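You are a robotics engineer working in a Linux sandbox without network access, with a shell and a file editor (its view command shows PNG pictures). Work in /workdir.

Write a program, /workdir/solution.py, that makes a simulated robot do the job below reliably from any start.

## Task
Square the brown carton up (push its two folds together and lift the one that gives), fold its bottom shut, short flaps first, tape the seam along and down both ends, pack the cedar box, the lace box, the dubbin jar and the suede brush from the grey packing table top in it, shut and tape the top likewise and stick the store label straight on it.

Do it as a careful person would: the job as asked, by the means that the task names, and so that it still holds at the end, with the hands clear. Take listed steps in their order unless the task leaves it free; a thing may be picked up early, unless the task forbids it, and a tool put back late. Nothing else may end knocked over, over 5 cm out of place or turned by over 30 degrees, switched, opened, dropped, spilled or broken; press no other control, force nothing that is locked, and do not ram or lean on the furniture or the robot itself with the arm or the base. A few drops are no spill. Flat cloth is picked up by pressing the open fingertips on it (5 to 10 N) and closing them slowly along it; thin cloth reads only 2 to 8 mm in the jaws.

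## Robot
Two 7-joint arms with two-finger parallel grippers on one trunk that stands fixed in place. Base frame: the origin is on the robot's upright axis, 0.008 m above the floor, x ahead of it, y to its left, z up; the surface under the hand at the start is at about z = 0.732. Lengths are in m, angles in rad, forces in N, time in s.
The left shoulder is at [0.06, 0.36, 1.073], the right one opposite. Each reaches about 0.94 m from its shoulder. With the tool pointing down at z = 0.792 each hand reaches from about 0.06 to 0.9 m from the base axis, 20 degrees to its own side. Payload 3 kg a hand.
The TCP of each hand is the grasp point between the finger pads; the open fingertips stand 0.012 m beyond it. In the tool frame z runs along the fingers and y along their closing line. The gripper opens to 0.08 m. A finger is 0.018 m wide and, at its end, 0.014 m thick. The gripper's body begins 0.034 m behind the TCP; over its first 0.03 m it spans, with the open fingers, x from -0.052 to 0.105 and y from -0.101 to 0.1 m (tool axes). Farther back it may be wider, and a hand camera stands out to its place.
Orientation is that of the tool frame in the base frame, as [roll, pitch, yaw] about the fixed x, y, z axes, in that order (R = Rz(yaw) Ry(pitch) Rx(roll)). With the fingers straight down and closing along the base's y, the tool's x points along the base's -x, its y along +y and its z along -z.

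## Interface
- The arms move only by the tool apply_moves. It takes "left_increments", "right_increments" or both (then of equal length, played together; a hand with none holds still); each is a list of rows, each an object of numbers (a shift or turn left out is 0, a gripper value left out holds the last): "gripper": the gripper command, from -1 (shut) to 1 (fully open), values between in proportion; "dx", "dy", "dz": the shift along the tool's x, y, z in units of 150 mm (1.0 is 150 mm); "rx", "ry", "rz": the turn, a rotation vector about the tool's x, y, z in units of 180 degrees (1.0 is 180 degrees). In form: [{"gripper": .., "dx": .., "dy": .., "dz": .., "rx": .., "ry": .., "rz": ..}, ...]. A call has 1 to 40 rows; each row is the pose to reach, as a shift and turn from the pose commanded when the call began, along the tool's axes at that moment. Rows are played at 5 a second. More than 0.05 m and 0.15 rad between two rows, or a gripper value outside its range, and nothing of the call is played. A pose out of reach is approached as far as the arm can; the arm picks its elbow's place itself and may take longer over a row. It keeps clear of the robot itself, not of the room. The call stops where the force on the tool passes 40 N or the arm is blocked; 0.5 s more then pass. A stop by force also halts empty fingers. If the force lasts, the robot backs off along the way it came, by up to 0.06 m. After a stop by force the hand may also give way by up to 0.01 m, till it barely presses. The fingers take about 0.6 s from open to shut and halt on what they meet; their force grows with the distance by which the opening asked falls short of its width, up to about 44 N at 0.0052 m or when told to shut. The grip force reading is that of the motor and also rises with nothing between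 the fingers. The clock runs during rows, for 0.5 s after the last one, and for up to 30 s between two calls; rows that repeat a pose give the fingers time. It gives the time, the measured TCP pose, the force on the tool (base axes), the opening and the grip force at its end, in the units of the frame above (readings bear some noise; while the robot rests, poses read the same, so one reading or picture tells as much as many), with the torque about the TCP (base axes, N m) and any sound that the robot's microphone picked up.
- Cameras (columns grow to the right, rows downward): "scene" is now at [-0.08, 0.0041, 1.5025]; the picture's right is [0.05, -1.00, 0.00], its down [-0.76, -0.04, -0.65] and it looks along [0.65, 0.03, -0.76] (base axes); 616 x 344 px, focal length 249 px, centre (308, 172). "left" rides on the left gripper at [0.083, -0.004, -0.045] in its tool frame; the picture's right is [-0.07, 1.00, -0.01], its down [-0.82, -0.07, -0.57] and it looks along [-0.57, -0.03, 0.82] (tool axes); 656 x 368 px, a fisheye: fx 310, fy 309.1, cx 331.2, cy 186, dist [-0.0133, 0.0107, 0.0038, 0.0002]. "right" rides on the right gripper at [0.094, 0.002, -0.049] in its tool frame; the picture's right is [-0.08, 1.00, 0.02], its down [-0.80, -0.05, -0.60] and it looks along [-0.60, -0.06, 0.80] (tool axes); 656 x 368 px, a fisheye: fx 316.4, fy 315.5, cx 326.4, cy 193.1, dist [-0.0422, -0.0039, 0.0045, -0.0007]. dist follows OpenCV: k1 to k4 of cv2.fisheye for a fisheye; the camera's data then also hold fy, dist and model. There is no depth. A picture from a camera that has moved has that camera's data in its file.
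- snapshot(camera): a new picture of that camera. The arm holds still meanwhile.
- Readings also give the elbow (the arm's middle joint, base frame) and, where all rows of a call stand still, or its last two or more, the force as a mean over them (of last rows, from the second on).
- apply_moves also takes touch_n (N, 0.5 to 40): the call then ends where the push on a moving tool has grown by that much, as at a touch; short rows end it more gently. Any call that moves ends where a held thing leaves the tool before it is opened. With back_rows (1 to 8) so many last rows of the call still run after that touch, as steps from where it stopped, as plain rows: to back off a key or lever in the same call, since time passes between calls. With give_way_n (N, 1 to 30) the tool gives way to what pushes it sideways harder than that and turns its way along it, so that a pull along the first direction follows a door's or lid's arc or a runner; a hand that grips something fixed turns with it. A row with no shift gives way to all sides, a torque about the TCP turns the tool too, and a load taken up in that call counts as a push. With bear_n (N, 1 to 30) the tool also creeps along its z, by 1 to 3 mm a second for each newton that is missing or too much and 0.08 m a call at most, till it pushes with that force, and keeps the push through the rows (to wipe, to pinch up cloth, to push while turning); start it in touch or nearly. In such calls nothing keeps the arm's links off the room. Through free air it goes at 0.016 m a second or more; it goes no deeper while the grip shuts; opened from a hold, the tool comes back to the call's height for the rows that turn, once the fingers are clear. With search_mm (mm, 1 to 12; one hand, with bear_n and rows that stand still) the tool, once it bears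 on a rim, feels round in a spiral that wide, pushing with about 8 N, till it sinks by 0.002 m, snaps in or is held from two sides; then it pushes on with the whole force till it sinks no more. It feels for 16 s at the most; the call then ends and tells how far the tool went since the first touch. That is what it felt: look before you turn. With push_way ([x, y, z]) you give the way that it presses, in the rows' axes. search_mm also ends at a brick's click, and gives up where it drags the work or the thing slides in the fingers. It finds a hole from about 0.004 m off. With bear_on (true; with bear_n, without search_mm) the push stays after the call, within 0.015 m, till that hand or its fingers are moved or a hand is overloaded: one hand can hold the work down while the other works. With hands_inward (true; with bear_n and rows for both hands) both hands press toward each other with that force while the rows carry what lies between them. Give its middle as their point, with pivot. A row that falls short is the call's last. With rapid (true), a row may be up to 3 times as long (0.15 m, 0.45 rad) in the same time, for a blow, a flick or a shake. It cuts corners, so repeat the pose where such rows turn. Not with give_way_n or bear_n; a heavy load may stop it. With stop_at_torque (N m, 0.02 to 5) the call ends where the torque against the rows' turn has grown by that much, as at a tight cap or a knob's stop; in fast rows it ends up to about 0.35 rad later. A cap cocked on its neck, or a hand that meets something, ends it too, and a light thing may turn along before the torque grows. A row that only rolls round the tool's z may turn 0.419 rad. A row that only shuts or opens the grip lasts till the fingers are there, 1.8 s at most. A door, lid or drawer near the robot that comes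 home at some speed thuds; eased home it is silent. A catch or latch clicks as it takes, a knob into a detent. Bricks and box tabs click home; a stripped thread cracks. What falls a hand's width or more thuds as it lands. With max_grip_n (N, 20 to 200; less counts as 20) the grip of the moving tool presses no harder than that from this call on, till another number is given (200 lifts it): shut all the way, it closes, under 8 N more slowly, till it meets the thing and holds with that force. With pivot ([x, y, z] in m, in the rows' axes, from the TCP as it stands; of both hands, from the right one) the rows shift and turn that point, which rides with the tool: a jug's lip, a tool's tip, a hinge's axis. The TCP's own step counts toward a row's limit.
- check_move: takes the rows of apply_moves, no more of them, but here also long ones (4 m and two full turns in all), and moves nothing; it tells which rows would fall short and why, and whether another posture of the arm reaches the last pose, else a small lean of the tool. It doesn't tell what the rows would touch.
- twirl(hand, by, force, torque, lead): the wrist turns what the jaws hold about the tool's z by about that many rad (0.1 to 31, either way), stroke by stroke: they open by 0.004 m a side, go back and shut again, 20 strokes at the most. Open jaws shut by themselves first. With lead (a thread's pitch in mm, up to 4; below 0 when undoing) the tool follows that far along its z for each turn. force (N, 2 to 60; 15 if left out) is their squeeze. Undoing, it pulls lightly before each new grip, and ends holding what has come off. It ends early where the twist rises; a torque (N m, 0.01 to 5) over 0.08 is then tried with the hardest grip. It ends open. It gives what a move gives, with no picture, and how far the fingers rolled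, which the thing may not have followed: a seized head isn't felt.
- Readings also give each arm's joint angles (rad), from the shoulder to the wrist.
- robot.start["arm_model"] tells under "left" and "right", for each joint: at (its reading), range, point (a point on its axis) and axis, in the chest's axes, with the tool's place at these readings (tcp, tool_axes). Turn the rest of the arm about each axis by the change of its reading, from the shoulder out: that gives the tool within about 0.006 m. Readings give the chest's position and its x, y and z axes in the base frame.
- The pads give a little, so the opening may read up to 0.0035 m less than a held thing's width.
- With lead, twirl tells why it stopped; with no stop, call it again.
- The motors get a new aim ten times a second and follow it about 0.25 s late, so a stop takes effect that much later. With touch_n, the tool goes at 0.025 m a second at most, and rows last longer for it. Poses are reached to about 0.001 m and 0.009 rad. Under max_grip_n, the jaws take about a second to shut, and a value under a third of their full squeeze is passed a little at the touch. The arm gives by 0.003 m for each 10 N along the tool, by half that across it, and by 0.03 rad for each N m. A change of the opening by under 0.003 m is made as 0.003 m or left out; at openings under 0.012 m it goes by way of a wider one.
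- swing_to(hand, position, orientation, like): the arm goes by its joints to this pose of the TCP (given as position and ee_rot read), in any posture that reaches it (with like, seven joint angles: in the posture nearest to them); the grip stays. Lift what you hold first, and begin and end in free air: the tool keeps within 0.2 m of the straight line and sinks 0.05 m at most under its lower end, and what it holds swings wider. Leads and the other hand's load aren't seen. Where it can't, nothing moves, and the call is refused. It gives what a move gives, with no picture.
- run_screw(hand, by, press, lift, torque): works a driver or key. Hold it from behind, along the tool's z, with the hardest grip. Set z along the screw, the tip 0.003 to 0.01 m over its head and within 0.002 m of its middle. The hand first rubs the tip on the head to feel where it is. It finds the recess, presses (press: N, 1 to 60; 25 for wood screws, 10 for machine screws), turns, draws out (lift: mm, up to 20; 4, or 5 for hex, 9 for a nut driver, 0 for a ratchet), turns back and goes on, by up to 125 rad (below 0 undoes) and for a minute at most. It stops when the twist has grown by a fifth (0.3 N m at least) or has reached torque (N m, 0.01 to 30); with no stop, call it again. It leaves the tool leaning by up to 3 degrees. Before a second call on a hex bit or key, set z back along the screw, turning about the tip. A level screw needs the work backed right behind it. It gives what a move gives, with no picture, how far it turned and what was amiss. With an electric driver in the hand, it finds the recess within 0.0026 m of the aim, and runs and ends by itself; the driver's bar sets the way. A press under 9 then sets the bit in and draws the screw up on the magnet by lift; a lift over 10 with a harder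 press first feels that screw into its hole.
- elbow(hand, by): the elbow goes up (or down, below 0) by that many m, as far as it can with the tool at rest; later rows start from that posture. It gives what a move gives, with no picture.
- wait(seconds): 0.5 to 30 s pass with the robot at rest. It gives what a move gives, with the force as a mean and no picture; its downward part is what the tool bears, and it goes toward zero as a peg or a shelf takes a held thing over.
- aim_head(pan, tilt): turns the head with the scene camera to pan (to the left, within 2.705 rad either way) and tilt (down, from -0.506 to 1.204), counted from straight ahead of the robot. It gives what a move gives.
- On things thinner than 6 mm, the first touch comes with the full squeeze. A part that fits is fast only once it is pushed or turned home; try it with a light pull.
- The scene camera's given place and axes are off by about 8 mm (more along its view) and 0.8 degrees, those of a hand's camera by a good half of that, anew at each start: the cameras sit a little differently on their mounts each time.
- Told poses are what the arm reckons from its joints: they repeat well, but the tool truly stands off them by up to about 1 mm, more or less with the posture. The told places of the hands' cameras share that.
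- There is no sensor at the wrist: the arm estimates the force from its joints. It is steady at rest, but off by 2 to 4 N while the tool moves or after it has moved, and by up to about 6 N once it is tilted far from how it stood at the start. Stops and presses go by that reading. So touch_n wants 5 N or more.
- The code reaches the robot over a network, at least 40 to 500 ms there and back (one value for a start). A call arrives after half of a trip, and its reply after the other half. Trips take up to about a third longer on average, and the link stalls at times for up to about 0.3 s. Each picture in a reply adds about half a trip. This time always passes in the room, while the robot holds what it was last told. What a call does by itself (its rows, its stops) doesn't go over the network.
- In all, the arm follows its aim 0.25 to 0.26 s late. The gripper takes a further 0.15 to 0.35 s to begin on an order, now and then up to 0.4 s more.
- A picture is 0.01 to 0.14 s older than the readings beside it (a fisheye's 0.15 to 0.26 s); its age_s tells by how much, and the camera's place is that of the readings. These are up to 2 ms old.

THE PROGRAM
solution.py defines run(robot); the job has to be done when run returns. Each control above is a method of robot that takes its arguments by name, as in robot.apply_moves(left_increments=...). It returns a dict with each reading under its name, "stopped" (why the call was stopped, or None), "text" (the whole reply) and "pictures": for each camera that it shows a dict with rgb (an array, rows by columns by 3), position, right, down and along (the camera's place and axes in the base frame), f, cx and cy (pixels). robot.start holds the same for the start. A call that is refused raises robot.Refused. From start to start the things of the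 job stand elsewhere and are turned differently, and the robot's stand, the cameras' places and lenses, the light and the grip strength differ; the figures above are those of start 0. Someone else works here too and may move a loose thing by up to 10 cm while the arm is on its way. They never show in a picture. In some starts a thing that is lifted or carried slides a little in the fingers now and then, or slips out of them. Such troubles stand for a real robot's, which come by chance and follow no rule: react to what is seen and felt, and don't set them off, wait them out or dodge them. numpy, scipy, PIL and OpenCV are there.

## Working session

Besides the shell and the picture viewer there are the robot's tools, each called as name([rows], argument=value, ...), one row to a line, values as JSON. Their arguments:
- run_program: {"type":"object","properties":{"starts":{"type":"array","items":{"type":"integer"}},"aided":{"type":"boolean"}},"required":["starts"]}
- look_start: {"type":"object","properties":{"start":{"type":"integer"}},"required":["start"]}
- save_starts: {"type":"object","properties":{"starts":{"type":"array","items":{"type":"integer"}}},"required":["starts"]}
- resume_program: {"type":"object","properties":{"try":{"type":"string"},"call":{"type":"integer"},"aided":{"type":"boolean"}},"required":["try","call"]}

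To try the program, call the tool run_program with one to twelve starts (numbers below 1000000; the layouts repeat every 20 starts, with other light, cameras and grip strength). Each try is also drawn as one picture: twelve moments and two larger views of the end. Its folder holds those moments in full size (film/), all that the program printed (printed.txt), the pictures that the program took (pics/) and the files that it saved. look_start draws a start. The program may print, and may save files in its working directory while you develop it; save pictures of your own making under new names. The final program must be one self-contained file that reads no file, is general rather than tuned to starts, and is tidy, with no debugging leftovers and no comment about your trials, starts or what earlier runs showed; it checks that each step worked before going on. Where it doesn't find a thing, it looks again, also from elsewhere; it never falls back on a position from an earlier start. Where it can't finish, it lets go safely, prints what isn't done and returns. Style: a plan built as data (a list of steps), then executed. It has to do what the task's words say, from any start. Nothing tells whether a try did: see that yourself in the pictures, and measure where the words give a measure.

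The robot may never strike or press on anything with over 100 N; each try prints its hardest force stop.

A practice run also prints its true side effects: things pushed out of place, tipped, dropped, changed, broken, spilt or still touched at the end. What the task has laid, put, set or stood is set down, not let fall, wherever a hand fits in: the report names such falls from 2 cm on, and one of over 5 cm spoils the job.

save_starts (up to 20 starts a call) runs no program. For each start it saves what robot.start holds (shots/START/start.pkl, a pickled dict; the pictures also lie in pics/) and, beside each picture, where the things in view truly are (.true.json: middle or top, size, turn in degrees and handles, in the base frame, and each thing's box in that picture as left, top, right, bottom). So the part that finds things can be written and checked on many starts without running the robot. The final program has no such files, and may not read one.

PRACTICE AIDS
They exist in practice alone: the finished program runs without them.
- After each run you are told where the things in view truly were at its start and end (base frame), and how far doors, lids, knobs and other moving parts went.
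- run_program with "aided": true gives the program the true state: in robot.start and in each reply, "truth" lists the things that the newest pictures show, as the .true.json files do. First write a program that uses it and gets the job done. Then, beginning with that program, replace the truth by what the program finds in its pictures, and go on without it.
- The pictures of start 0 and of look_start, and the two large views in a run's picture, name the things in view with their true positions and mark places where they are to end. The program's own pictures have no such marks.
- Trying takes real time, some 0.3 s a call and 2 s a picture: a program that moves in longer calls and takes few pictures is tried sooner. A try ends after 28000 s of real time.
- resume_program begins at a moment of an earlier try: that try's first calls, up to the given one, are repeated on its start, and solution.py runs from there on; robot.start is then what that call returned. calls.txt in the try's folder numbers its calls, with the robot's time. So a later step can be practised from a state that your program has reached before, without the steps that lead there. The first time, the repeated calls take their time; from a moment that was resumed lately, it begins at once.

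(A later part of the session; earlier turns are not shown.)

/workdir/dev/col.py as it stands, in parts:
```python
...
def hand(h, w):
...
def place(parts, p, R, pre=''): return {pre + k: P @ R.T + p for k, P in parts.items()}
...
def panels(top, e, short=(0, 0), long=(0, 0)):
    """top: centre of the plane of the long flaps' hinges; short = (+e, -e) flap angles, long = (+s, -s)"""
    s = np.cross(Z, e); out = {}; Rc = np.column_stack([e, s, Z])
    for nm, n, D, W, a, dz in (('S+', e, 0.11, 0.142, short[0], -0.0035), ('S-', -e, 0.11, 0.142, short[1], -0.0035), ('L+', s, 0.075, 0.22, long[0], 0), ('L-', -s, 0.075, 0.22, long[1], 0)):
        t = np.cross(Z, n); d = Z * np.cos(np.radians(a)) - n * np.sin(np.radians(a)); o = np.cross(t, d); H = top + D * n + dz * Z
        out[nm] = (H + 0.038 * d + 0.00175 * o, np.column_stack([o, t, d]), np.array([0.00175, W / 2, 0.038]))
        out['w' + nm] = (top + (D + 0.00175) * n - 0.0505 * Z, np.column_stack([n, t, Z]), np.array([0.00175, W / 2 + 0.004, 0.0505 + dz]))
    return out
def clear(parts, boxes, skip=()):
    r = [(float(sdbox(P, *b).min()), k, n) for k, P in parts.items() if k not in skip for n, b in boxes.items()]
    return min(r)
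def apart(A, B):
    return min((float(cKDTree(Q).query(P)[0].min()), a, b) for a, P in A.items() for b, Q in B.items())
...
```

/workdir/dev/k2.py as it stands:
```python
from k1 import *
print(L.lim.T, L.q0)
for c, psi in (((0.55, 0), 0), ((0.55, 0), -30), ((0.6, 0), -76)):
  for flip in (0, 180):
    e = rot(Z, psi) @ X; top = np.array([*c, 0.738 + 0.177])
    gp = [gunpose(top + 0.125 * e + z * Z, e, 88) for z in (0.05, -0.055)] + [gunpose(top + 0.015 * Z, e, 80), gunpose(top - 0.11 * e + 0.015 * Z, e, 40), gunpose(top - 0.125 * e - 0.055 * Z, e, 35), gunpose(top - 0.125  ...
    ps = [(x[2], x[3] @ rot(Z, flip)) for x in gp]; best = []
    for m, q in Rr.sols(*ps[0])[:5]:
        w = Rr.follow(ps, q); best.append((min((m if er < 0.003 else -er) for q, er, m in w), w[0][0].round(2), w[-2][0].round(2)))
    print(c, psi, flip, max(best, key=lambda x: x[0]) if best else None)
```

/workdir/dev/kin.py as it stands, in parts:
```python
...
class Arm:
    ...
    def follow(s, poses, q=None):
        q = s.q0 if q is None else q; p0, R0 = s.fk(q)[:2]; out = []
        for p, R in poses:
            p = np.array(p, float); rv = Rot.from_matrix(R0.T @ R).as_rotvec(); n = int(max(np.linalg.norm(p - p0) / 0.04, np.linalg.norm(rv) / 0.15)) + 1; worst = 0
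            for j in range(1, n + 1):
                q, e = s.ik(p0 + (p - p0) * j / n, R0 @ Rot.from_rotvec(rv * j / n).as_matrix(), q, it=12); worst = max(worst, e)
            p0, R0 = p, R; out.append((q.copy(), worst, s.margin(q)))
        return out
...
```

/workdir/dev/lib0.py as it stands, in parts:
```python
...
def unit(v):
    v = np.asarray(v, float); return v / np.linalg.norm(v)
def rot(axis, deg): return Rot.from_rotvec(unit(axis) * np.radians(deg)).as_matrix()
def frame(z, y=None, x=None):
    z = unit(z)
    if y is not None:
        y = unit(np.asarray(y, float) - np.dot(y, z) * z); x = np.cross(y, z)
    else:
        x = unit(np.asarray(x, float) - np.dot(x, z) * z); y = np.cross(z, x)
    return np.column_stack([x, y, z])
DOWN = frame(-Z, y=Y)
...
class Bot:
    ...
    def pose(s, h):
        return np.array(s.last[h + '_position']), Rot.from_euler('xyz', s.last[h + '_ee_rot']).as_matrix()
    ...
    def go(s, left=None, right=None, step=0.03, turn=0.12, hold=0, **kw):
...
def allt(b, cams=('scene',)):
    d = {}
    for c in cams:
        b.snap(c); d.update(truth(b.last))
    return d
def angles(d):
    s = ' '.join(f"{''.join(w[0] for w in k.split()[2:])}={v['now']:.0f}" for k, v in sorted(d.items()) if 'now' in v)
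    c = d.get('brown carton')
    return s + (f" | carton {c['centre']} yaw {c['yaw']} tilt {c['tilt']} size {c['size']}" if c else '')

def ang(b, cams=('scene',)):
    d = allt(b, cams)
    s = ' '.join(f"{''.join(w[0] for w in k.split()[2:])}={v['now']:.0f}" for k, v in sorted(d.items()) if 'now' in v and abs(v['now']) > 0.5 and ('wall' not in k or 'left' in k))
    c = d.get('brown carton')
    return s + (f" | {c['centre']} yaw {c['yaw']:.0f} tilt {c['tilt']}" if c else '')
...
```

```bash
cd /workdir/dev
cat >> lib0.py <<'E'
def cen(d, k): return np.array(d['brown carton' + (' ' + k if k else '')]['centre'])
def lean(d, deg, x): return frame(d * np.sin(np.radians(deg)) - Z * np.cos(np.radians(deg)), x=x)
def gunpose(roller, e, p, dz=0.004):
    s = np.cross(Z, e); G = rot(s, p) @ np.column_stack([e, Z, -s]); o = roller - G @ [0.141, -0.05, 0]
    return o, G, o + G @ [-0.048, -0.017, dz], G @ DOWN
def arc(H, n, a, r, off=0.0175):
    s, c = np.sin(np.radians(a)), np.cos(np.radians(a))
    return H + r * (s * n + c * Z) + off * (-c * n + s * Z)
def FF(b): return np.round(b.last['left_ft_force']), np.round(b.last['right_ft_force'])
E
cat > e11.py <<'E'
def shut_paths(top, e):
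    s = np.cross(Z, e); Rh = lean(e, 0, s); R1 = lean(s, 60, -e); R2 = lean(e, 40, e)
    hold = [(top + 0.036 * s + z * Z, Rh, 0.08) for z in (0.13, 0.05, 0.008)]
    H1 = top - 0.075 * s + 0.045 * e; H2 = top + 0.075 * s - 0.06 * e
    f1 = [(arc(H1, s, 0, 0.06, 0.04), R1, 0)] + [(arc(H1, s, a, np.interp(a, [0, 30, 90], [0.06, 0.06, 0.04])), R1, 0) for a in range(0, 91, 15)]
    f2 = [(arc(H2, -s, 0, 0.066, 0.04), R2, 0)] + [(arc(H2, -s, a, np.interp(a, [0, 45, 90], [0.066, 0.066, 0.075])), R2, 0) for a in range(0, 91, 15)]
    return hold, f1, f2
def run(robot):
    b = Bot(robot); d = allt(b, ('scene', 'left'))
    L, Rr = cen(d, 'left wall'), cen(d, 'right wall'); u = unit(Rr - L); v = np.cross(Z, u); c = (L + Rr) / 2
    p = cen(d, 'back bottom flap') + 0.018 * Z; R = lean(u, 0, -u)
    b.go(left=[([0.45, 0.35, 1.1], DOWN, 0.08)], right=[(p + 0.1 * Z - 0.1 * v + 0.1 * u, R, 0.04)])
    b.go(right=[(p + 0.08 * Z, R, 0.04)]); b.go(right=[(p, R, 0.04)], step=0.015); b.go(right=[(p, R, 0)], hold=4)
    Q = rot(Z, -np.degrees(np.arctan2(u[1], u[0]))); c2 = np.array([0.62, 0, c[2]]); p2 = c2 + Q @ (p - c)
    b.go(right=[(p + 0.02 * Z, R, 0), (p2 + 0.02 * Z, Q @ R, 0)], step=0.02); b.go(right=[(p2, Q @ R, 0)], step=0.004, hold=1)
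    b.go(right=[(p2, Q @ R, 0.03)], hold=3); b.go(right=[(p2 + 0.1 * Z, Q @ R, 0.03), ([0.6, -0.25, 1.08], DOWN, 0)])
    d = allt(b, ('scene', 'left')); print(angles(d))
    L, Rr = cen(d, 'left wall'), cen(d, 'right wall'); e = unit(Rr - L); s = np.cross(Z, e); top = (L + Rr) / 2 + 0.0505 * Z; print(top, e)
    hold, f1, f2 = shut_paths(top, e)
    b.go(left=hold[:2], right=[(f1[0][0] - 0.05 * s, *f1[0][1:]), f1[0]]); b.go(left=hold[2:], step=0.01, hold=2); print('hold', *FF(b), ang(b))
    for w in f1[1:]:
        b.go(right=[w], step=0.01, hold=1); print(*FF(b), ang(b))
    b.go(right=[(f1[-1][0] - 0.003 * Z, *f1[-1][1:])], hold=1)
    b.go(left=[hold[0], (f2[0][0] + 0.08 * Z, *f2[0][1:]), f2[0]]); print('free', *FF(b), ang(b))
    for w in f2[1::2]:
        b.go(left=[w], step=0.01, hold=1); print(*FF(b), ang(b))
    b.go(left=[(f2[-1][0] - 0.006 * Z, *f2[-1][1:])], step=0.003, hold=1)
    b.go(right=[(f1[-1][0] + 0.03 * Z - 0.02 * s, *f1[-1][1:]), ([0.6, -0.3, 1.05], DOWN, 0.06)]); print(*FF(b), angles(allt(b, ('scene', 'left'))))
E
cat > k3.py <<'E'
from col import *
exec(open('e11.py').read())
top = np.array([0.62, 0, 0.914]); hold, f1, f2 = shut_paths(top, X)
A = place(hand('left', 0.08), *hold[-1][:2])
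for a, w in zip([0, 0, 15, 30, 45, 60, 75, 90], f1):
    P = panels(top, X, (92, 92), (0, a)); B = place(hand('right', 0), *w[:2]); print(a, clear(A, P, ('tip',)), clear(B, P, ('tip',)), clear({'t': B['tip']}, P)[0], apart(A, B))
for a, w in zip([0, 0, 15, 30, 45, 60, 75, 90], f2):
    P = panels(top, X, (90, 90), (a, 90)); A = place(hand('left', 0), *w[:2]); print(a, clear(A, P, ('tip',)), clear({'t': A['tip']}, P)[0], apart(A, B))
E
python3 k3.py | sed -E 's/([0-9]\.[0-9]{4})[0-9]+/\1/g'; cat lib0.py e11.py > ../solution.py; tail -1 ../runs/021_start14/calls.txt
```

```text
0 (0.0089, 'palm', 'L+') (0.0376, 'finger', 'L-') 0.0199 (0.0851, 'box', 'tip')
0 (0.0089, 'palm', 'L+') (0.0161, 'finger', 'L-') -0.0009 (0.0635, 'box', 'tip')
15 (0.0089, 'palm', 'L+') (0.0214, 'finger', 'L-') -0.0002 (0.0486, 'box', 'tip')
30 (0.0089, 'palm', 'L+') (0.0260, 'finger', 'L-') 0.0030 (0.0332, 'wrist', 'palm')
45 (0.0053, 'box', 'L-') (0.0204, 'finger', 'L-') -0.0002 (0.0223, 'wrist', 'palm')
60 (0.0089, 'palm', 'L+') (0.0143, 'finger', 'L-') -0.0009 (0.0153, 'wrist', 'palm')
75 (0.0089, 'palm', 'L+') (0.0083, 'finger', 'L-') -0.0003 (0.0112, 'wrist', 'palm')
90 (0.0089, 'palm', 'L+') (0.0024, 'finger', 'L-') -0.0007 (0.0104, 'wrist', 'palm')
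0 (0.0033, 'palm', 'L+') 0.0224 (0.0918, 'palm', 'cam')
0 (-0.0009, 'finger', 'L+') 1.5178e-18 (0.0713, 'palm', 'cam')
15 (0.0002, 'finger', 'L+') -0.0017 (0.0573, 'palm', 'cam')
30 (0.0023, 'finger', 'L+') -0.0015 (0.0432, 'palm', 'cam')
45 (0.0059, 'finger', 'L+') -0.0016 (0.0302, 'palm', 'cam')
60 (0.0115, 'finger', 'L+') -0.0006 (0.0169, 'palm', 'cam')
75 (0.0154, 'finger', 'L+') -0.0009 (0.0021, 'palm', 'cam')
90 (0.0167, 'finger', 'L+') -0.0002 (0.0021, 'palm', 'cam')
79 141.2 s apply_moves
```

```bash
cd /workdir/dev; sed -i 's/H1 = top - 0.075 \* s + 0.045 \* e/H1 = top - 0.075 * s + 0.07 * e/' e11.py; python3 k3.py | sed -E 's/([0-9]\.[0-9]{4})[0-9]+/\1/g' | tail -2; cat lib0.py e11.py > ../solution.py
```

```text
75 (0.0154, 'finger', 'L+') -0.0009 (0.0187, 'palm', 'cam')
90 (0.0167, 'finger', 'L+') -0.0002 (0.0174, 'palm', 'cam')
```

resume_program(try="021_start14", call=79, aided=true)

```text
start 14: the program crashed; ended at 176 s after 28 calls; force stops 1, the hardest at 46 N; side effects: kit carton left bottom is still touched; kit carton right bottom is still touched; kit carton front bottom is still touched; picture: runs/022_start14/film.png
truly, at the start (base frame, m): brown carton middle [0.674, 0.004, 0.739], turned -76.0 degrees; cedar box middle [0.731, 0.35, 0.755], turned 171.0 degrees; brown carton inside top [0.631, -0.007, 0.815], turned -76.0 degrees; lace box middle [0.765, 0.243, 0.75], turned 123.0 degrees; dubbin jar middle [0.424, 0.099, 0.759], turned -125.0 degrees; suede brush middle [0.583, 0.23, 0.753], turned -171.0 degrees; store label middle [0.383, -0.528, 0.812], turned -118.0 degrees; brown carton back bottom flap middle [0.624, -0.163, 0.748], turned to 0.0 degrees (shut 90.0, open 0.0); red tape gun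 middle [0.55, -0.37, 0.766], turned -44.0 degrees; brown carton back wall middle [0.71, -0.142, 0.748], turned to 178.0 degrees (shut 90.0, open 0.0); brown carton left bottom flap middle [0.583, 0.017, 0.745], turned to 0.0 degrees (shut 90.0, open 0.0); brown carton left wall middle [0.666, 0.038, 0.745], turned to 2.0 degrees (shut 90.0, open 0.0); brown carton front bottom flap middle [0.588, -0.018, 0.739], turned to 0.0 degrees (shut 90.0, open 0.0); brown carton left top flap middle [0.748, 0.058, 0.745], turned to 0.0 degrees (shut 90.0, open 0.0); brown carton back top flap middle [0.797, -0.12, 0.748], turned to 0.0 degrees (shut 90.0, open 0.0); brown carton front top flap middle [0.76, 0.025, 0.739], turned to 0.0 degrees (shut 90.0, open 0.0)
truly, at the end (base frame, m): brown carton middle [0.632, -0.05, 0.863], turned 10.0 degrees; cedar box middle [0.731, 0.35, 0.755], turned 171.0 degrees; lace box middle [0.765, 0.243, 0.75], turned 123.0 degrees; dubbin jar middle [0.424, 0.099, 0.759], turned -125.0 degrees; suede brush middle [0.583, 0.229, 0.753], turned -171.0 degrees; store label middle [0.383, -0.528, 0.812], turned -118.0 degrees; brown carton front bottom flap middle [0.63, -0.036, 0.949], turned to 22.6 degrees (shut 90.0, open 0.0); brown carton back bottom flap middle [0.611, 0.102, 0.952], turned to 0.3 degrees (shut 90.0, open 0.0); brown carton right bottom flap middle [0.694, 0.041, 0.908], turned to 92.7 degrees (shut 90.0, open 0.0); brown carton left bottom flap middle [0.549, 0.011, 0.908], turned to 92.9 degrees (shut 90.0, open 0.0); brown carton back wall middle [0.611, 0.102, 0.863], turned to 92.6 degrees (shut 90.0, open 0.0); brown carton right wall middle [0.732, 0.046, 0.863], turned to 87.4 degrees (shut 90.0, open 0.0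); brown carton left wall middle [0.512, 0.006, 0.863], turned to 87.4 degrees (shut 90.0, open 0.0); brown carton back top flap middle [0.611, 0.101, 0.775], turned to 1.7 degrees (shut 90.0, open 0.0); brown carton front top flap middle [0.632, -0.051, 0.775], turned to -1.2 degrees (shut 90.0, open 0.0); brown carton right top flap middle [0.732, 0.046, 0.778], turned to 0.0 degrees (shut 90.0, open 0.0)
truly, parts that move: brown carton back bottom flap turns from 90 (shut) to 0 (open) degrees: 0 at the start, -2.6 to 0.3 on the way, 0.3 at the end; brown carton back wall turns from 90 (shut) to 0 (open) degrees: 178 at the start, 92.2 to 178 on the way, 92.6 at the end; brown carton left bottom flap turns from 90 (shut) to 0 (open) degrees: 0 at the start, 0 to 119.8 on the way, 92.9 at the end; brown carton left wall turns from 90 (shut) to 0 (open) degrees: 2 at the start, 2 to 87.8 on the way, 87.4 at the end; brown carton front bottom flap turns from 90 (shut) to 0 (open) degrees: 0 at the start, 0 to 34.2 on the way, 22.6 at the end; brown carton left top flap turns from 90 (shut) to 0 (open) degrees: 0 at the start, 0 to 0 on the way, -0 at the end; brown carton back top flap turns from 90 (shut) to 0 (open) degrees: 0 at the start, -0.5 to 3.1 on the way, 1.7 at the end; brown carton front top flap turns from 90 (shut) to 0 (open) degrees: 0 at the start, -1.3 to 1.4 on the way, -1.2 at the end
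bbf=0 bw=92 fbf=1 ftf=1 lbf=67 lw=88 rbf=66 rw=88 | carton [0.617, -0.077, 0.863] yaw 0.0 tilt 90 size [0.22, 0.101, 0.004]
[ 0.62   -0.0005  0.9135] [1.     0.0045 0.    ]
hold [0. 1. 2.] [ 1. -0.  2.] btf=1 fbf=1 lbf=92 lw=87 rbf=91 | [0.622, -0.078, 0.863] yaw 0 tilt 90
[0. 2. 2.] [ 2. -1.  2.] btf=1 fbf=3 lbf=92 lw=87 rbf=91 | [0.622, -0.078, 0.863] yaw 0 tilt 90
[-0.  4.  5.] [ 4. -4.  1.] fbf=11 lbf=92 lw=87 rbf=92 | [0.624, -0.076, 0.867] yaw 0 tilt 91
[-3.  4.  4.] [ 4. -4.  2.] fbf=12 ftf=1 lbf=92 lw=87 rbf=91 | [0.628, -0.065, 0.864] yaw 5 tilt 90
[-2.  4.  4.] [ 1. -4. 10.] btf=1 fbf=20 ftf=1 lbf=92 lw=87 rbf=91 | [0.628, -0.061, 0.863] yaw 6 tilt 90
[-1.  4.  4.] [-1. -4. 14.] btf=2 fbf=31 lbf=92 lw=87 rbf=91 | [0.628, -0.06, 0.863] yaw 6 tilt 90
  !! right stopped  err [ 0.0011 -0.0036  0.0142] 0.012 
[-1.  7.  1.] [-4. -9. 30.] btf=3 fbf=34 ftf=-1 lbf=93 lw=87 rbf=92 | [0.628, -0.058, 0.863] yaw 6 tilt 90
  !! right stopped stopped in row 3 (right hand): the force on the tool passed its limit at 46 N (the reading err [ 0.0031 -0.0043  0.0235] 0.019 
Traceback (most recent call last):
  File "solution.py", line 133, in run
    b.go(right=[w], step=0.01, hold=1); print(*FF(b), ang(b))
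    ~~~~^^^^^^^^^^^^^^^^^^^^^^^^^^^^^^
  File "solution.py", line 63, in go
    if o['stopped'] and 'touch_n' not in kw and s.strict: raise Stop()
                                                          ^^^^^^^^^^^^
<run_path>.Stop
```

```bash
cd /workdir/dev; cat ../runs/022_start14/calls.txt | sed -n '88,96p'; cat > e12.py <<'E'
def shut_paths(top, e):
    s = np.cross(Z, e); Rh = lean(e, 0, s); R1 = lean(s, 60, -e); R2 = lean(e, 40, e)
    hold = lambda z: (top + 0.038 * s + z * Z, Rh, 0.08)
    H1 = top - 0.075 * s + 0.065 * e; H2 = top + 0.075 * s - 0.06 * e
    f1 = lambda a, off=0.0175: (arc(H1, s, a, np.interp(a, [0, 30, 45, 90], [0.062, 0.058, 0.055, 0.04]), off), R1, 0)
    f2 = lambda a, off=0.0175: (arc(H2, -s, a, np.interp(a, [0, 45, 90], [0.068, 0.066, 0.075]), off), R2, 0)
    return hold, f1, f2
def run(robot):
    b = Bot(robot); d = allt(b, ('scene', 'left'))
    L, Rr = cen(d, 'left wall'), cen(d, 'right wall'); e = unit(Rr - L); s = np.cross(Z, e); top = (L + Rr) / 2 + 0.0505 * Z; print(top, e)
    hold, f1, f2 = shut_paths(top, e)
    b.go(left=[hold(0.13), hold(0.05)], right=[f1(0, 0.09), f1(0, 0.04)]); b.go(left=[hold(0)], step=0.01)
    b.go(left=[hold(-0.035)], step=0.004, touch_n=15); print('hold', b.pose('left')[0] - top, *FF(b), ang(b))
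    for a in (0, 15, 30, 44):
        b.go(right=[f1(a)], step=0.01, hold=1); print(a, *FF(b), ang(b))
    b.go(left=[hold(0.006)], step=0.01); print('up', *FF(b), ang(b))
    for a in (60, 75, 90):
        b.go(right=[f1(a)], step=0.008, hold=1); print(a, *FF(b), ang(b))
    b.go(right=[f1(90, 0.011)], step=0.003, hold=1)
    b.go(left=[hold(0.13), (f2(0, 0.04)[0] + 0.08 * Z, *f2(0)[1:]), f2(0, 0.04)]); print('free', *FF(b), ang(b))
    for a in (0, 30, 60, 90):
        b.go(left=[f2(a - 15), f2(a)], step=0.01, hold=1); print(a, *FF(b), ang(b))
    b.go(left=[f2(90, 0.009)], step=0.003, hold=1)
    b.go(right=[(f1(90)[0] + 0.03 * Z - 0.02 * s, *f1(90)[1:]), ([0.6, -0.3, 1.05], DOWN, 0.06)]); print(*FF(b), angles(allt(b, ('scene', 'left'))))
E
cat lib0.py e12.py > ../solution.py
```

```text
88 156.8 s apply_moves
89 160.4 s apply_moves
90 160.4 s snapshot
91 160.6 s snapshot
92 164.7 s apply_moves
93 166.7 s apply_moves
94 166.8 s snapshot
95 168.2 s apply_moves
96 168.2 s snapshot
```

resume_program(try="022_start14", call=89, aided=true)

```text
start 14: the program crashed; ended at 178 s after 21 calls; force stops 1, the hardest at 45 N; side effects: kit carton left bottom is still touched; kit carton right bottom is still touched; kit carton front bottom is still touched; picture: runs/023_start14/film.png
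truly, at the start (base frame, m): brown carton middle [0.674, 0.004, 0.739], turned -76.0 degrees; cedar box middle [0.731, 0.35, 0.755], turned 171.0 degrees; brown carton inside top [0.631, -0.007, 0.815], turned -76.0 degrees; lace box middle [0.765, 0.243, 0.75], turned 123.0 degrees; dubbin jar middle [0.424, 0.099, 0.759], turned -125.0 degrees; suede brush middle [0.583, 0.23, 0.753], turned -171.0 degrees; store label middle [0.383, -0.528, 0.812], turned -118.0 degrees; brown carton back bottom flap middle [0.624, -0.163, 0.748], turned to 0.0 degrees (shut 90.0, open 0.0); red tape gun middle [0.55, -0.37, 0.766], turned -44.0 degrees; brown carton back wall middle [0.71, -0.142, 0.748], turned to 178.0 degrees (shut 90.0, open 0.0); brown carton left bottom flap middle [0.583, 0.017, 0.745], turned to 0.0 degrees (shut 90.0, open 0.0); brown carton left wall middle [0.666, 0.038, 0.745], turned to 2.0 degrees (shut 90.0, open 0.0); brown carton front bottom flap middle [0.588, -0.018, 0.739], turned to 0.0 degrees (shut 90.0, open 0.0); brown carton left top flap middle [0.748, 0.058, 0.745], turned to 0.0 degrees (shut 90.0, open 0.0); brown carton back top flap middle [0.797, -0.12, 0.748], turned to 0.0 degrees (shut 90.0, open 0.0); brown carton front top flap middle [0.76, 0.025, 0.739], turned to 0.0 degrees (shut 90.0, open 0.0)
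truly, at the end (base frame, m): brown carton middle [0.623, -0.064, 0.863], turned 4.0 degrees; cedar box middle [0.731, 0.35, 0.755], turned 171.0 degrees; brown carton inside top [0.618, 0.013, 0.908], turned 4.0 degrees; lace box middle [0.765, 0.243, 0.75], turned 123.0 degrees; dubbin jar middle [0.424, 0.099, 0.759], turned -125.0 degrees; suede brush middle [0.583, 0.229, 0.753], turned -171.0 degrees; store label middle [0.383, -0.528, 0.812], turned -118.0 degrees; brown carton back bottom flap middle [0.618, 0.089, 0.952], turned to 1.2 degrees (shut 90.0, open 0.0); brown carton front bottom flap middle [0.621, -0.038, 0.942], turned to 41.9 degrees (shut 90.0, open 0.0); brown carton back wall middle [0.618, 0.09, 0.863], turned to 92.6 degrees (shut 90.0, open 0.0); brown carton right bottom flap middle [0.695, 0.02, 0.904], turned to 99.0 degrees (shut 90.0, open 0.0); brown carton left bottom flap middle [0.547, 0.006, 0.905], turned to 97.8 degrees (shut 90.0, open 0.0); brown carton right wall middle [0.732, 0.021, 0.863], turned to 87.4 degrees (shut 90.0, open 0.0); brown carton left wall middle [0.509, 0.005, 0.863], turned to 87.4 degrees (shut 90.0, open 0.0); brown carton back top flap middle [0.619, 0.088, 0.775], turned to 2.7 degrees (shut 90.0, open 0.0); brown carton front top flap middle [0.623, -0.063, 0.775], turned to 0.6 degrees (shut 90.0, open 0.0)
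truly, parts that move: brown carton back bottom flap turns from 90 (shut) to 0 (open) degrees: 0 at the start, -2.6 to 5.8 on the way, 1.2 at the end; brown carton back wall turns from 90 (shut) to 0 (open) degrees: 178 at the start, 92.3 to 178 on the way, 92.6 at the end; brown carton left bottom flap turns from 90 (shut) to 0 (open) degrees: 0 at the start, 0 to 110.3 on the way, 97.8 at the end; brown carton left wall turns from 90 (shut) to 0 (open) degrees: 2 at the start, 2 to 87.7 on the way, 87.4 at the end; brown carton front bottom flap turns from 90 (shut) to 0 (open) degrees: 0 at the start, 0 to 45.4 on the way, 41.9 at the end; brown carton left top flap turns from 90 (shut) to 0 (open) degrees: 0 at the start, 0 to 0 on the way, -0 at the end; brown carton back top flap turns from 90 (shut) to 0 (open) degrees: 0 at the start, 0 to 6.5 on the way, 2.7 at the end; brown carton front top flap turns from 90 (shut) to 0 (open) degrees: 0 at the start, -0.9 to 1.2 on the way, 0.6 at the end
[ 0.62   -0.0005  0.9135] [1.     0.0045 0.    ]
  !! left stopped stopped in row 7 (left hand): the force on the tool changed by as much as was asked; the c err [ 0.0015 -0.0004  0.0265] 0.016 
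hold [ 0.0013  0.0376 -0.0085] [ 0. -1.  8.] [2. 1. 2.] bbf=1 btf=1 fbf=1 lbf=109 lw=87 rbf=108 | [0.617, -0.078, 0.863] yaw 0 tilt 90
0 [-0.  0.  8.] [ 2. -2.  2.] bbf=1 btf=1 fbf=2 lbf=109 lw=87 rbf=108 | [0.617, -0.077, 0.864] yaw 0 tilt 90
15 [-1.  4.  8.] [ 1. -4.  3.] bbf=2 btf=1 fbf=11 lbf=110 lw=87 rbf=109 | [0.618, -0.075, 0.866] yaw 0 tilt 91
30 [-0.  4.  7.] [ 3. -6.  4.] bbf=3 btf=2 fbf=21 ftf=1 lbf=110 lw=87 rbf=109 | [0.619, -0.074, 0.867] yaw 1 tilt 91
44 [0. 3. 6.] [ 2. -5.  6.] bbf=6 btf=6 fbf=29 ftf=1 lbf=110 lw=87 rbf=109 | [0.62, -0.068, 0.863] yaw 1 tilt 90
up [-1. -0.  1.] [ 1. -3.  8.] bbf=1 btf=4 fbf=27 lbf=96 lw=87 rbf=97 | [0.619, -0.065, 0.863] yaw 2 tilt 90
60 [0. 1. 2.] [-1. -2. 15.] bbf=1 btf=5 fbf=42 lbf=96 lw=87 rbf=97 | [0.619, -0.065, 0.863] yaw 2 tilt 90
  !! right stopped  err [ 0.0001 -0.0011  0.0156] 0.008 
75 [ 0.  4. -2.] [-6. -6. 33.] bbf=1 btf=5 fbf=45 ftf=-1 lbf=98 lw=87 rbf=99 | [0.619, -0.065, 0.863] yaw 2 tilt 90
  !! right stopped stopped in row 2 (right hand): the force on the tool passed its limit at 45 N (the reading err [ 0.0027 -0.004   0.0291] 0.014 
Traceback (most recent call last):
  File "solution.py", line 129, in run
    b.go(right=[f1(a)], step=0.008, hold=1); print(a, *FF(b), ang(b))
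    ~~~~^^^^^^^^^^^^^^^^^^^^^^^^^^^^^^^^^^^
  File "solution.py", line 63, in go
    if o['stopped'] and 'touch_n' not in kw and s.strict: raise Stop()
                                                          ^^^^^^^^^^^^
<run_path>.Stop
```

```bash
cd /workdir/dev; python3 - <<'E'
s=open('e12.py').read()
s=s.replace("R1 = lean(s, 60, -e)","R1 = lean(rot(Z, -15) @ s, 33, rot(Z, -15) @ -s)")
s=s.replace("H1 = top - 0.075 * s + 0.065 * e","H1 = top - 0.075 * s + 0.03 * e")
s=s.replace("f1 = lambda a, off=0.0175: (arc(H1, s, a, np.interp(a, [0, 30, 45, 90], [0.062, 0.058, 0.055, 0.04]), off), R1, 0)",
"f1 = lambda a, off=0.0: (arc(H1, s, a, np.interp(a, [0, 12, 35, 55, 90], [0.083, 0.079, 0.076, 0.068, 0.045]), off + np.interp(a, [0, 40, 55, 90], [0.0, 0.0035, 0.0045, 0.014])) - R1 @ [-0.009, 0, 0.011], R1, 0)")
a=s.index("    b.go(left=[hold(0.13), hold(0.05)]"); z=s.index("    b.go(left=[hold(0.13), (f2")
s=s[:a]+'''    b.go(left=[hold(0.13), hold(0.05)], right=[f1(0, 0.06), f1(0, 0.025)]); b.go(left=[hold(0.004)], step=0.01); print('hold', *FF(b), ang(b))
    for a in (0, 12, 24, 36, 48, 60, 75, 90):
        b.go(right=[f1(a)], step=0.006, hold=1); print(a, *FF(b), ang(b))
    b.go(right=[f1(90, -0.006)], step=0.003, hold=1)
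'''+s[z:]
open('e12.py','w').write(s)
E
cat > k3.py <<'E'
from col import *; from kin import *
exec(open('e12.py').read())
top = np.array([0.62, 0, 0.914]); hold, f1, f2 = shut_paths(top, X)
A = place(hand('left', 0.08), *hold(0.004)[:2])
for a in (0, 24, 48, 60, 75, 90):
    P = panels(top, X, (97, 97), (0, a)); B = place(hand('right', 0), *f1(a)[:2]); print(a, clear(A, P, ('tip',)), clear(B, P, ('tip',)), clear({'t': B['tip']}, P)[0], apart(A, B))
for a in (30, 60, 90):
    P = panels(top, X, (90, 90), (a, 90)); A = place(hand('left', 0), *f2(a)[:2]); print(a, clear(A, P, ('tip',)), clear({'t': A['tip']}, P)[0], apart(A, B))
print(Arm('right').follow([f1(0)[:2], f1(90)[:2]]))
E
python3 k3.py | sed -E 's/([0-9]\.[0-9]{4})[0-9]+/\1/g'; cat lib0.py e12.py > ../solution.py
```

```text
0 (0.0069, 'palm', 'L+') (0.0237, 'finger', 'L-') 0.0021 (0.0573, 'box', 'tip')
24 (0.0069, 'palm', 'L+') (0.0195, 'finger', 'L-') -0.0012 (0.0278, 'box', 'tip')
48 (0.0048, 'box', 'L-') (0.0196, 'finger', 'L-') -0.0016 (0.0077, 'box', 'tip')
60 (0.0069, 'palm', 'L+') (0.0212, 'finger', 'L-') -0.0006 (0.0074, 'wrist', 'box')
75 (0.0069, 'palm', 'L+') (0.0208, 'finger', 'L-') -0.0002 (0.0023, 'box', 'box')
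90 (0.0069, 'palm', 'L+') (0.0194, 'finger', 'L-') 0.0006 (0.0072, 'box', 'box')
30 (0.0024, 'finger', 'L+') -0.0015 (0.0008, 'palm', 'palm')
60 (0.0115, 'finger', 'L+') -0.0006 (0.0011, 'palm', 'palm')
90 (0.0167, 'finger', 'L+') -0.0002 (0.0004, 'palm', 'palm')
[(array([ 0.2572,  0.2558,  0.1196,  2.0229,  0.7557,  0.6464, -1.507 ]), np.float64(5.9392e-16), 1.0140), (array([ 0.3021,  0.4186,  0.1684,  1.9776,  0.8211,  0.5019, -1.5489]), np.float64(6.1461e-16), 1.0592)]
```

```bash
cd /workdir/dev; python3 - <<'E'
s=open('e12.py').read()
s=s.replace("+ 0.03 * e","+ 0.055 * e")
s=s.replace("""    for a in (0, 12, 24, 36, 48, 60, 75, 90):
        b.go(right=[f1(a)], step=0.006, hold=1); print(a, *FF(b), ang(b))
""","""    for a in (0, 12, 24, 36, 48, 60, 75, 90):
        b.go(right=[f1(a)], step=0.006, hold=1); print(a, *FF(b), ang(b))
        if a == 48: b.go(left=[hold(0.13)], step=0.015); print('up', *FF(b), ang(b))
""")
open('e12.py','w').write(s)
E
python3 k3.py | sed -E 's/([0-9]\.[0-9]{4})[0-9]+/\1/g' | sed -n '3p;7,9p'; cat lib0.py e12.py > ../solution.py
```

```text
48 (0.0048, 'box', 'L-') (0.0196, 'finger', 'L-') -0.0016 (0.0078, 'box', 'palm')
30 (0.0024, 'finger', 'L+') -0.0015 (0.0118, 'palm', 'palm')
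60 (0.0115, 'finger', 'L+') -0.0006 (0.0042, 'palm', 'palm')
90 (0.0167, 'finger', 'L+') -0.0002 (0.0044, 'palm', 'palm')
```

resume_program(try="022_start14", call=89, aided=true)

```text
start 14: the program ran to its end; ended at 199 s after 38 calls; force stops 0; side effects: kit carton back bottom is still touched; kit carton front bottom is still touched; picture: runs/024_start14/film.png
truly, at the start (base frame, m): brown carton middle [0.674, 0.004, 0.739], turned -76.0 degrees; cedar box middle [0.731, 0.35, 0.755], turned 171.0 degrees; brown carton inside top [0.631, -0.007, 0.815], turned -76.0 degrees; lace box middle [0.765, 0.243, 0.75], turned 123.0 degrees; dubbin jar middle [0.424, 0.099, 0.759], turned -125.0 degrees; suede brush middle [0.583, 0.23, 0.753], turned -171.0 degrees; store label middle [0.383, -0.528, 0.812], turned -118.0 degrees; brown carton back bottom flap middle [0.624, -0.163, 0.748], turned to 0.0 degrees (shut 90.0, open 0.0); red tape gun middle [0.55, -0.37, 0.766], turned -44.0 degrees; brown carton back wall middle [0.71, -0.142, 0.748], turned to 178.0 degrees (shut 90.0, open 0.0); brown carton left bottom flap middle [0.583, 0.017, 0.745], turned to 0.0 degrees (shut 90.0, open 0.0); brown carton left wall middle [0.666, 0.038, 0.745], turned to 2.0 degrees (shut 90.0, open 0.0); brown carton front bottom flap middle [0.588, -0.018, 0.739], turned to 0.0 degrees (shut 90.0, open 0.0); brown carton left top flap middle [0.748, 0.058, 0.745], turned to 0.0 degrees (shut 90.0, open 0.0); brown carton back top flap middle [0.797, -0.12, 0.748], turned to 0.0 degrees (shut 90.0, open 0.0); brown carton front top flap middle [0.76, 0.025, 0.739], turned to 0.0 degrees (shut 90.0, open 0.0)
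truly, at the end (base frame, m): brown carton middle [0.625, -0.106, 0.863], turned 5.0 degrees; cedar box middle [0.731, 0.35, 0.755], turned 171.0 degrees; brown carton inside top [0.617, -0.03, 0.908], turned 5.0 degrees; lace box middle [0.765, 0.243, 0.75], turned 123.0 degrees; dubbin jar middle [0.424, 0.099, 0.759], turned -125.0 degrees; suede brush middle [0.583, 0.229, 0.753], turned -171.0 degrees; store label middle [0.383, -0.528, 0.812], turned -118.0 degrees; brown carton left bottom flap middle [0.548, -0.038, 0.91], turned to 90.0 degrees (shut 90.0, open 0.0); brown carton back bottom flap middle [0.62, 0.009, 0.914], turned to 90.3 degrees (shut 90.0, open 0.0); brown carton left wall middle [0.509, -0.04, 0.863], turned to 87.4 degrees (shut 90.0, open 0.0); brown carton front bottom flap middle [0.621, -0.072, 0.929], turned to 65.8 degrees (shut 90.0, open 0.0); brown carton back wall middle [0.617, 0.047, 0.863], turned to 92.6 degrees (shut 90.0, open 0.0); brown carton right bottom flap middle [0.694, -0.021, 0.91], turned to 90.0 degrees (shut 90.0, open 0.0); brown carton left top flap middle [0.509, -0.039, 0.778], turned to -0.0 degrees (shut 90.0, open 0.0); brown carton front top flap middle [0.624, -0.1, 0.774], turned to 8.5 degrees (shut 90.0, open 0.0); brown carton right top flap middle [0.732, -0.019, 0.778], turned to 0.0 degrees (shut 90.0, open 0.0)
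truly, parts that move: brown carton back bottom flap turns from 90 (shut) to 0 (open) degrees: 0 at the start, 0 to 90.3 on the way, 90.3 at the end; brown carton back wall turns from 90 (shut) to 0 (open) degrees: 178 at the start, 92.4 to 178 on the way, 92.6 at the end; brown carton left bottom flap turns from 90 (shut) to 0 (open) degrees: 0 at the start, 0 to 97.3 on the way, 90 at the end; brown carton left wall turns from 90 (shut) to 0 (open) degrees: 2 at the start, 2 to 87.6 on the way, 87.4 at the end; brown carton front bottom flap turns from 90 (shut) to 0 (open) degrees: 0 at the start, 0 to 90.3 on the way, 65.8 at the end; brown carton left top flap turns from 90 (shut) to 0 (open) degrees: 0 at the start, 0 to 0 on the way, -0 at the end; brown carton back top flap turns from 90 (shut) to 0 (open) degrees: 0 at the start, -0.7 to 1.7 on the way, -0.7 at the end; brown carton front top flap turns from 90 (shut) to 0 (open) degrees: 0 at the start, 0 to 12.3 on the way, 8.5 at the end
[ 0.62   -0.0005  0.9135] [1.     0.0045 0.    ]
hold [1. 1. 2.] [-0. -0.  1.] btf=1 fbf=1 lbf=97 lw=88 rbf=96 | [0.617, -0.077, 0.863] yaw 0 tilt 90
0 [0. 1. 2.] [1. 0. 1.] btf=1 fbf=1 lbf=97 lw=88 rbf=96 | [0.617, -0.077, 0.863] yaw 0 tilt 90
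12 [0. 2. 2.] [-2. -2.  6.] btf=2 fbf=10 lbf=97 lw=88 rbf=96 | [0.617, -0.076, 0.863] yaw 0 tilt 90
24 [1. 3. 2.] [-1. -1. 10.] btf=2 fbf=20 lbf=97 lw=88 rbf=96 | [0.618, -0.076, 0.863] yaw 0 tilt 90
36 [2. 1. 2.] [ 0.  1. 12.] btf=1 fbf=34 lbf=97 lw=88 rbf=96 | [0.618, -0.077, 0.863] yaw 0 tilt 90
48 [ 2. -1.  2.] [1. 3. 8.] btf=1 fbf=47 lbf=97 lw=88 rbf=96 | [0.618, -0.078, 0.863] yaw 0 tilt 90
up [ 0. -0. -0.] [1. 3. 8.] fbf=47 ftf=2 lbf=89 lw=88 rbf=84 | [0.618, -0.078, 0.863] yaw 0 tilt 90
60 [ 0. -1. -0.] [-2.  2. 10.] fbf=58 ftf=3 lbf=89 lw=87 rbf=86 | [0.618, -0.08, 0.863] yaw 0 tilt 90
75 [ 0. -1. -0.] [-2.  2.  8.] fbf=75 ftf=8 lbf=89 lw=87 rbf=88 | [0.618, -0.088, 0.863] yaw 0 tilt 89
90 [ 0. -1. -0.] [2. 3. 8.] fbf=88 ftf=8 lbf=90 lw=87 rbf=89 | [0.618, -0.094, 0.862] yaw 0 tilt 87
free [-2. -3.  2.] [-1.  2. 10.] fbf=90 ftf=12 lbf=90 lw=87 rbf=90 | [0.618, -0.095, 0.862] yaw 0 tilt 88
0 [-1. -1.  2.] [1. 2. 9.] bbf=1 fbf=90 ftf=9 lbf=90 lw=87 rbf=90 | [0.618, -0.096, 0.863] yaw 0 tilt 90
30 [-1.  2.  3.] [-0. -2.  9.] bbf=14 fbf=90 ftf=10 lbf=90 lw=87 rbf=90 | [0.619, -0.1, 0.862] yaw 1 tilt 90
60 [-1.  2.  6.] [ 0. -3. 10.] bbf=48 fbf=90 ftf=10 lbf=90 lw=87 rbf=90 | [0.62, -0.101, 0.862] yaw 2 tilt 90
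90 [-2.  0.  6.] [ 3. -2.  9.] bbf=90 fbf=90 lbf=90 lw=87 rbf=90 | [0.624, -0.105, 0.863] yaw 5 tilt 90
[-1. -2. 24.] [-1.  0.  1.] bbf=90 btf=-1 bw=93 fbf=66 ftf=8 lbf=90 ltf=-0 lw=87 rbf=90 rw=87 | carton [0.625, -0.106, 0.863] yaw 5.0 tilt 90 size [0.22, 0.101, 0.004]
```

```bash
cd /workdir/dev
cat > e13.py <<'E'
def shut_paths(top, e):
    s = np.cross(Z, e); Rh = lean(e, 0, s); R1 = lean(rot(Z, -15) @ s, 33, rot(Z, -15) @ -s)
    hold = lambda z: (top + 0.038 * s + z * Z, Rh, 0.08)
    H1 = top - 0.075 * s + 0.065 * e; H2 = top + 0.075 * s - 0.065 * e
    f1 = lambda a, off=0.0: (arc(H1, s, a, np.interp(a, [0, 12, 35, 55, 90], [0.083, 0.079, 0.077, 0.074, 0.070]), off + np.interp(a, [0, 40, 55, 90], [0.0, 0.0035, 0.0045, 0.014])) - R1 @ [-0.009, 0, 0.011], R1, 0)
    def f2(a, off=0.0):
        R = rot(e, -np.interp(a, [0, 50, 85], [33, 30, 0])) @ lean(e, 35, e)
        return (arc(H2, -s, a, np.interp(a, [0, 12, 35, 55, 90], [0.077, 0.074, 0.074, 0.075, 0.075]), off + 0.0035) - R @ [-0.009, 0, 0.011], R, 0)
    return hold, f1, f2
def run(robot):
    b = Bot(robot); d = allt(b, ('scene', 'left'))
    L, Rr = cen(d, 'left wall'), cen(d, 'right wall'); e = unit(Rr - L); s = np.cross(Z, e); top = (L + Rr) / 2 + 0.0505 * Z; print(top, e)
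    hold, f1, f2 = shut_paths(top, e)
    b.go(left=[hold(0.13), hold(0.05)], right=[f1(0, 0.06), f1(0, 0.025)]); b.go(left=[hold(0.004)], step=0.01)
    b.go(right=[f1(a) for a in (0, 12, 24, 36, 48)], step=0.006, hold=1); b.go(left=[hold(0.13)], step=0.015)
    b.go(right=[f1(a) for a in (60, 75, 90)] + [f1(90, -0.005)], step=0.006, hold=1); print(*FF(b), ang(b))
    b.go(left=[(f2(0, 0.03)[0] + 0.08 * Z, *f2(0)[1:]), f2(0, 0.03)])
    for a in (0, 24, 48, 72, 90):
        b.go(left=[f2(max(a - 12, 0)), f2(a)], step=0.006, turn=0.06, hold=1); print(a, *FF(b), ang(b))
    b.go(left=[f2(90, -0.008)], step=0.003, hold=1)
    b.go(right=[(f1(90)[0] + 0.03 * Z - 0.02 * s, *f1(90)[1:]), ([0.58, -0.33, 1.0], DOWN, 0.06)]); d = allt(b, ('scene', 'left', 'right')); print(*FF(b), angles(d))
    g = d['red tape gun']; G = rot(Z, g['yaw']); R = G @ DOWN; p = np.array(g['centre']) + G @ [-0.048, -0.017, 0.004]
    b.go(right=[(p + 0.1 * Z, R, 0.06), (p + 0.03 * Z, R, 0.06)]); b.go(right=[(p, R, 0.06)], step=0.006); b.go(right=[(p, R, 0)], hold=4)
    b.go(right=[(p + 0.2 * Z, R, 0)]); print(b.last['right_gripper_width'])
    b.go(right=[(*gunpose(top + 0.15 * e - 0.2 * s + 0.03 * Z, e, 88)[2:], 0), (*gunpose(top + 0.15 * e + 0.0 * Z, e, 88)[2:], 0)], hold=2); d = allt(b, ('scene', 'left')); print(*FF(b), d['red tape gun'], b.last['right_joint angles'])
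E
cat > k3.py <<'E'
from col import *; from kin import *
exec(open('e13.py').read())
top = np.array([0.62, 0, 0.914]); hold, f1, f2 = shut_paths(top, X)
B = place(hand('right', 0), *f1(90)[:2])
for a in (0, 24, 48, 72, 90):
    P = panels(top, X, (90, 90), (a, 90)); A = place(hand('left', 0), *f2(a)[:2]); print(a, clear(A, P, ('tip',)), clear({'t': A['tip']}, P)[0], apart(A, B))
print(Arm('left').follow([f2(0)[:2], f2(90)[:2]]))
E
python3 k3.py | sed -E 's/([0-9]\.[0-9]{4})[0-9]+/\1/g'; cat lib0.py e13.py > ../solution.py
```

```text
0 (0.0191, 'finger', 'L+') 0.0009 (0.0706, 'tip', 'palm')
24 (0.0172, 'finger', 'L+') 1.4745e-17 (0.0419, 'tip', 'palm')
48 (0.0180, 'finger', 'L+') -2.0166e-17 (0.0169, 'tip', 'palm')
72 (0.0181, 'finger', 'L+') 9.6493e-17 (0.0103, 'palm', 'palm')
90 (0.0182, 'finger', 'L+') -8.3917e-17 (0.0017, 'cam', 'palm')
[(array([-0.6537,  0.2723,  1.0197,  2.1603, -2.4385, -0.0926, -0.2352]), np.float64(4.8258e-06), 0.4238), (array([ 0.259 ,  0.3024,  0.3785,  2.1751, -1.2717,  0.4575, -1.4311]), np.float64(4.7095e-07), 0.8617)]
```

```bash
cd /workdir/dev; sed -i 's/@ lean(e, 35, e)/@ lean(e, 30, -e)/; s/off + 0.0035) - R @ \[-0.009, 0, 0.011\], R, 0)/off + 0.0035) - R @ [0.009, 0, 0.011], R, 0)/' e13.py;  python3 k3.py | sed -E 's/([0-9]\.[0-9]{4})[0-9]+/\1/g'; cat lib0.py e13.py > ../solution.py
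```

```text
0 (0.0202, 'finger', 'L+') 0.0009 (0.0705, 'tip', 'palm')
24 (0.0183, 'finger', 'L+') 1.4745e-17 (0.0411, 'tip', 'palm')
48 (0.0191, 'finger', 'L+') -2.0166e-17 (0.0156, 'tip', 'palm')
72 (0.0193, 'finger', 'L+') 9.6493e-17 (0.0059, 'palm', 'palm')
90 (0.0194, 'finger', 'L+') -8.3917e-17 (0.0006, 'box', 'palm')
[(array([ 0.5268,  0.0459,  0.0994,  2.3452,  1.5994,  0.0861, -0.7827]), np.float64(6.2481e-11), 0.6620), (array([ 1.6847,  0.5287, -0.9984,  2.2535,  0.269 ,  0.2159,  0.586 ]), np.float64(6.4304e-08), 0.7834)]
```

resume_program(try="022_start14", call=89, aided=true)

```text
start 14: the program ran to its end; ended at 210 s after 31 calls; force stops 0; side effects: kit carton back bottom is still touched; kit carton front bottom is still touched; kit gun is still touched; picture: runs/025_start14/film.png
truly, at the start (base frame, m): brown carton middle [0.674, 0.004, 0.739], turned -76.0 degrees; cedar box middle [0.731, 0.35, 0.755], turned 171.0 degrees; brown carton inside top [0.631, -0.007, 0.815], turned -76.0 degrees; lace box middle [0.765, 0.243, 0.75], turned 123.0 degrees; dubbin jar middle [0.424, 0.099, 0.759], turned -125.0 degrees; suede brush middle [0.583, 0.23, 0.753], turned -171.0 degrees; store label middle [0.383, -0.528, 0.812], turned -118.0 degrees; brown carton back bottom flap middle [0.624, -0.163, 0.748], turned to 0.0 degrees (shut 90.0, open 0.0); red tape gun middle [0.55, -0.37, 0.766], turned -44.0 degrees; brown carton back wall middle [0.71, -0.142, 0.748], turned to 178.0 degrees (shut 90.0, open 0.0); brown carton left bottom flap middle [0.583, 0.017, 0.745], turned to 0.0 degrees (shut 90.0, open 0.0); brown carton left wall middle [0.666, 0.038, 0.745], turned to 2.0 degrees (shut 90.0, open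 0.0); brown carton front bottom flap middle [0.588, -0.018, 0.739], turned to 0.0 degrees (shut 90.0, open 0.0); brown carton left top flap middle [0.748, 0.058, 0.745], turned to 0.0 degrees (shut 90.0, open 0.0); brown carton back top flap middle [0.797, -0.12, 0.748], turned to 0.0 degrees (shut 90.0, open 0.0); brown carton front top flap middle [0.76, 0.025, 0.739], turned to 0.0 degrees (shut 90.0, open 0.0)
truly, at the end (base frame, m): brown carton middle [0.62, -0.082, 0.863], turned 0.0 degrees; cedar box middle [0.731, 0.35, 0.755], turned 171.0 degrees; lace box middle [0.765, 0.243, 0.75], turned 123.0 degrees; dubbin jar middle [0.424, 0.099, 0.759], turned -125.0 degrees; suede brush middle [0.583, 0.229, 0.753], turned -171.0 degrees; store label middle [0.383, -0.528, 0.812], turned -118.0 degrees; brown carton left bottom flap middle [0.549, -0.007, 0.91], turned to 90.0 degrees (shut 90.0, open 0.0); red tape gun middle [0.816, 0.001, 1.056], turned -4.0 degrees; brown carton front bottom flap middle [0.62, -0.044, 0.914], turned to 90.3 degrees (shut 90.0, open 0.0); brown carton back bottom flap middle [0.626, 0.033, 0.914], turned to 90.3 degrees (shut 90.0, open 0.0); brown carton left wall middle [0.511, -0.006, 0.863], turned to 87.6 degrees (shut 90.0, open 0.0); brown carton back wall middle [0.625, 0.071, 0.863], turned to 92.4 degrees (shut 90.0, open 0.0); brown carton left top flap middle [0.511, -0.006, 0.778], turned to -0.0 degrees (shut 90.0, open 0.0); brown carton right wall middle [0.734, -0.005, 0.863], turned to 87.6 degrees (shut 90.0, open 0.0); brown carton right top flap middle [0.734, -0.005, 0.778], turned to 0.0 degrees (shut 90.0, open 0.0); leaflet middle [0.961, -0.103, 0.87], turned -89.0 degrees
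truly, parts that move: brown carton back bottom flap turns from 90 (shut) to 0 (open) degrees: 0 at the start, 0 to 90.3 on the way, 90.3 at the end; brown carton back wall turns from 90 (shut) to 0 (open) degrees: 178 at the start, 92.4 to 178 on the way, 92.4 at the end; brown carton left bottom flap turns from 90 (shut) to 0 (open) degrees: 0 at the start, 0 to 97.2 on the way, 90 at the end; brown carton left wall turns from 90 (shut) to 0 (open) degrees: 2 at the start, 2 to 87.6 on the way, 87.6 at the end; brown carton front bottom flap turns from 90 (shut) to 0 (open) degrees: 0 at the start, 0 to 90.3 on the way, 90.3 at the end; brown carton left top flap turns from 90 (shut) to 0 (open) degrees: 0 at the start, 0 to 0 on the way, -0 at the end; brown carton back top flap turns from 90 (shut) to 0 (open) degrees: 0 at the start, -1.3 to 1 on the way, -1.3 at the end; brown carton front top flap turns from 90 (shut) to 0 (open) degrees: 0 at the start, 0 to 4.6 on the way, 4.5 at the end
[ 0.62   -0.0005  0.9135] [1.     0.0045 0.    ]
[1. 0. 1.] [-2.  2.  8.] fbf=90 ftf=3 lbf=90 lw=87 rbf=90 | [0.62, -0.08, 0.863] yaw 0 tilt 90
0 [-1. -3. -0.] [-2.  2.  8.] fbf=90 ftf=3 lbf=90 lw=87 rbf=90 | [0.62, -0.08, 0.863] yaw 0 tilt 90
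24 [-1.  1.  8.] [-2. -0.  7.] bbf=21 fbf=90 ftf=4 lbf=90 lw=87 rbf=90 | [0.62, -0.081, 0.863] yaw 0 tilt 90
48 [1. 0. 6.] [-2.  1.  8.] bbf=46 fbf=90 ftf=3 lbf=90 lw=87 rbf=90 | [0.62, -0.081, 0.863] yaw 0 tilt 90
72 [ 2. -0.  6.] [-2.  1.  8.] bbf=72 fbf=90 ftf=3 lbf=90 lw=87 rbf=90 | [0.62, -0.08, 0.863] yaw 0 tilt 90
90 [ 1. -3.  5.] [-2.  0.  9.] bbf=90 fbf=90 lbf=90 lw=88 rbf=90 | [0.62, -0.081, 0.863] yaw 0 tilt 90
[-2. -3. 21.] [0. 1. 1.] bbf=90 btf=-1 bw=92 fbf=90 ftf=5 lbf=90 ltf=-0 lw=88 rbf=90 rtf=0 rw=88 | carton [0.62, -0.082, 0.863] yaw 0.0 tilt 90 size [0.22, 0.101, 0.004]
0.022
[-3. -2. 22.] [ 0. -0. -1.] {'name': 'red tape gun', 'centre': [0.816, 0.001, 1.056], 'size': [0.307, 0.125, 0.058], 'yaw': -4.0, 'tilt': 90, 'foot_top_z': [0.9, 1.212], 'handles': [[0.795, 0.002, 1.149]]} [0.084, 0.853, 0.239, 1.152, 1.499, 1.278, 1.101]
```

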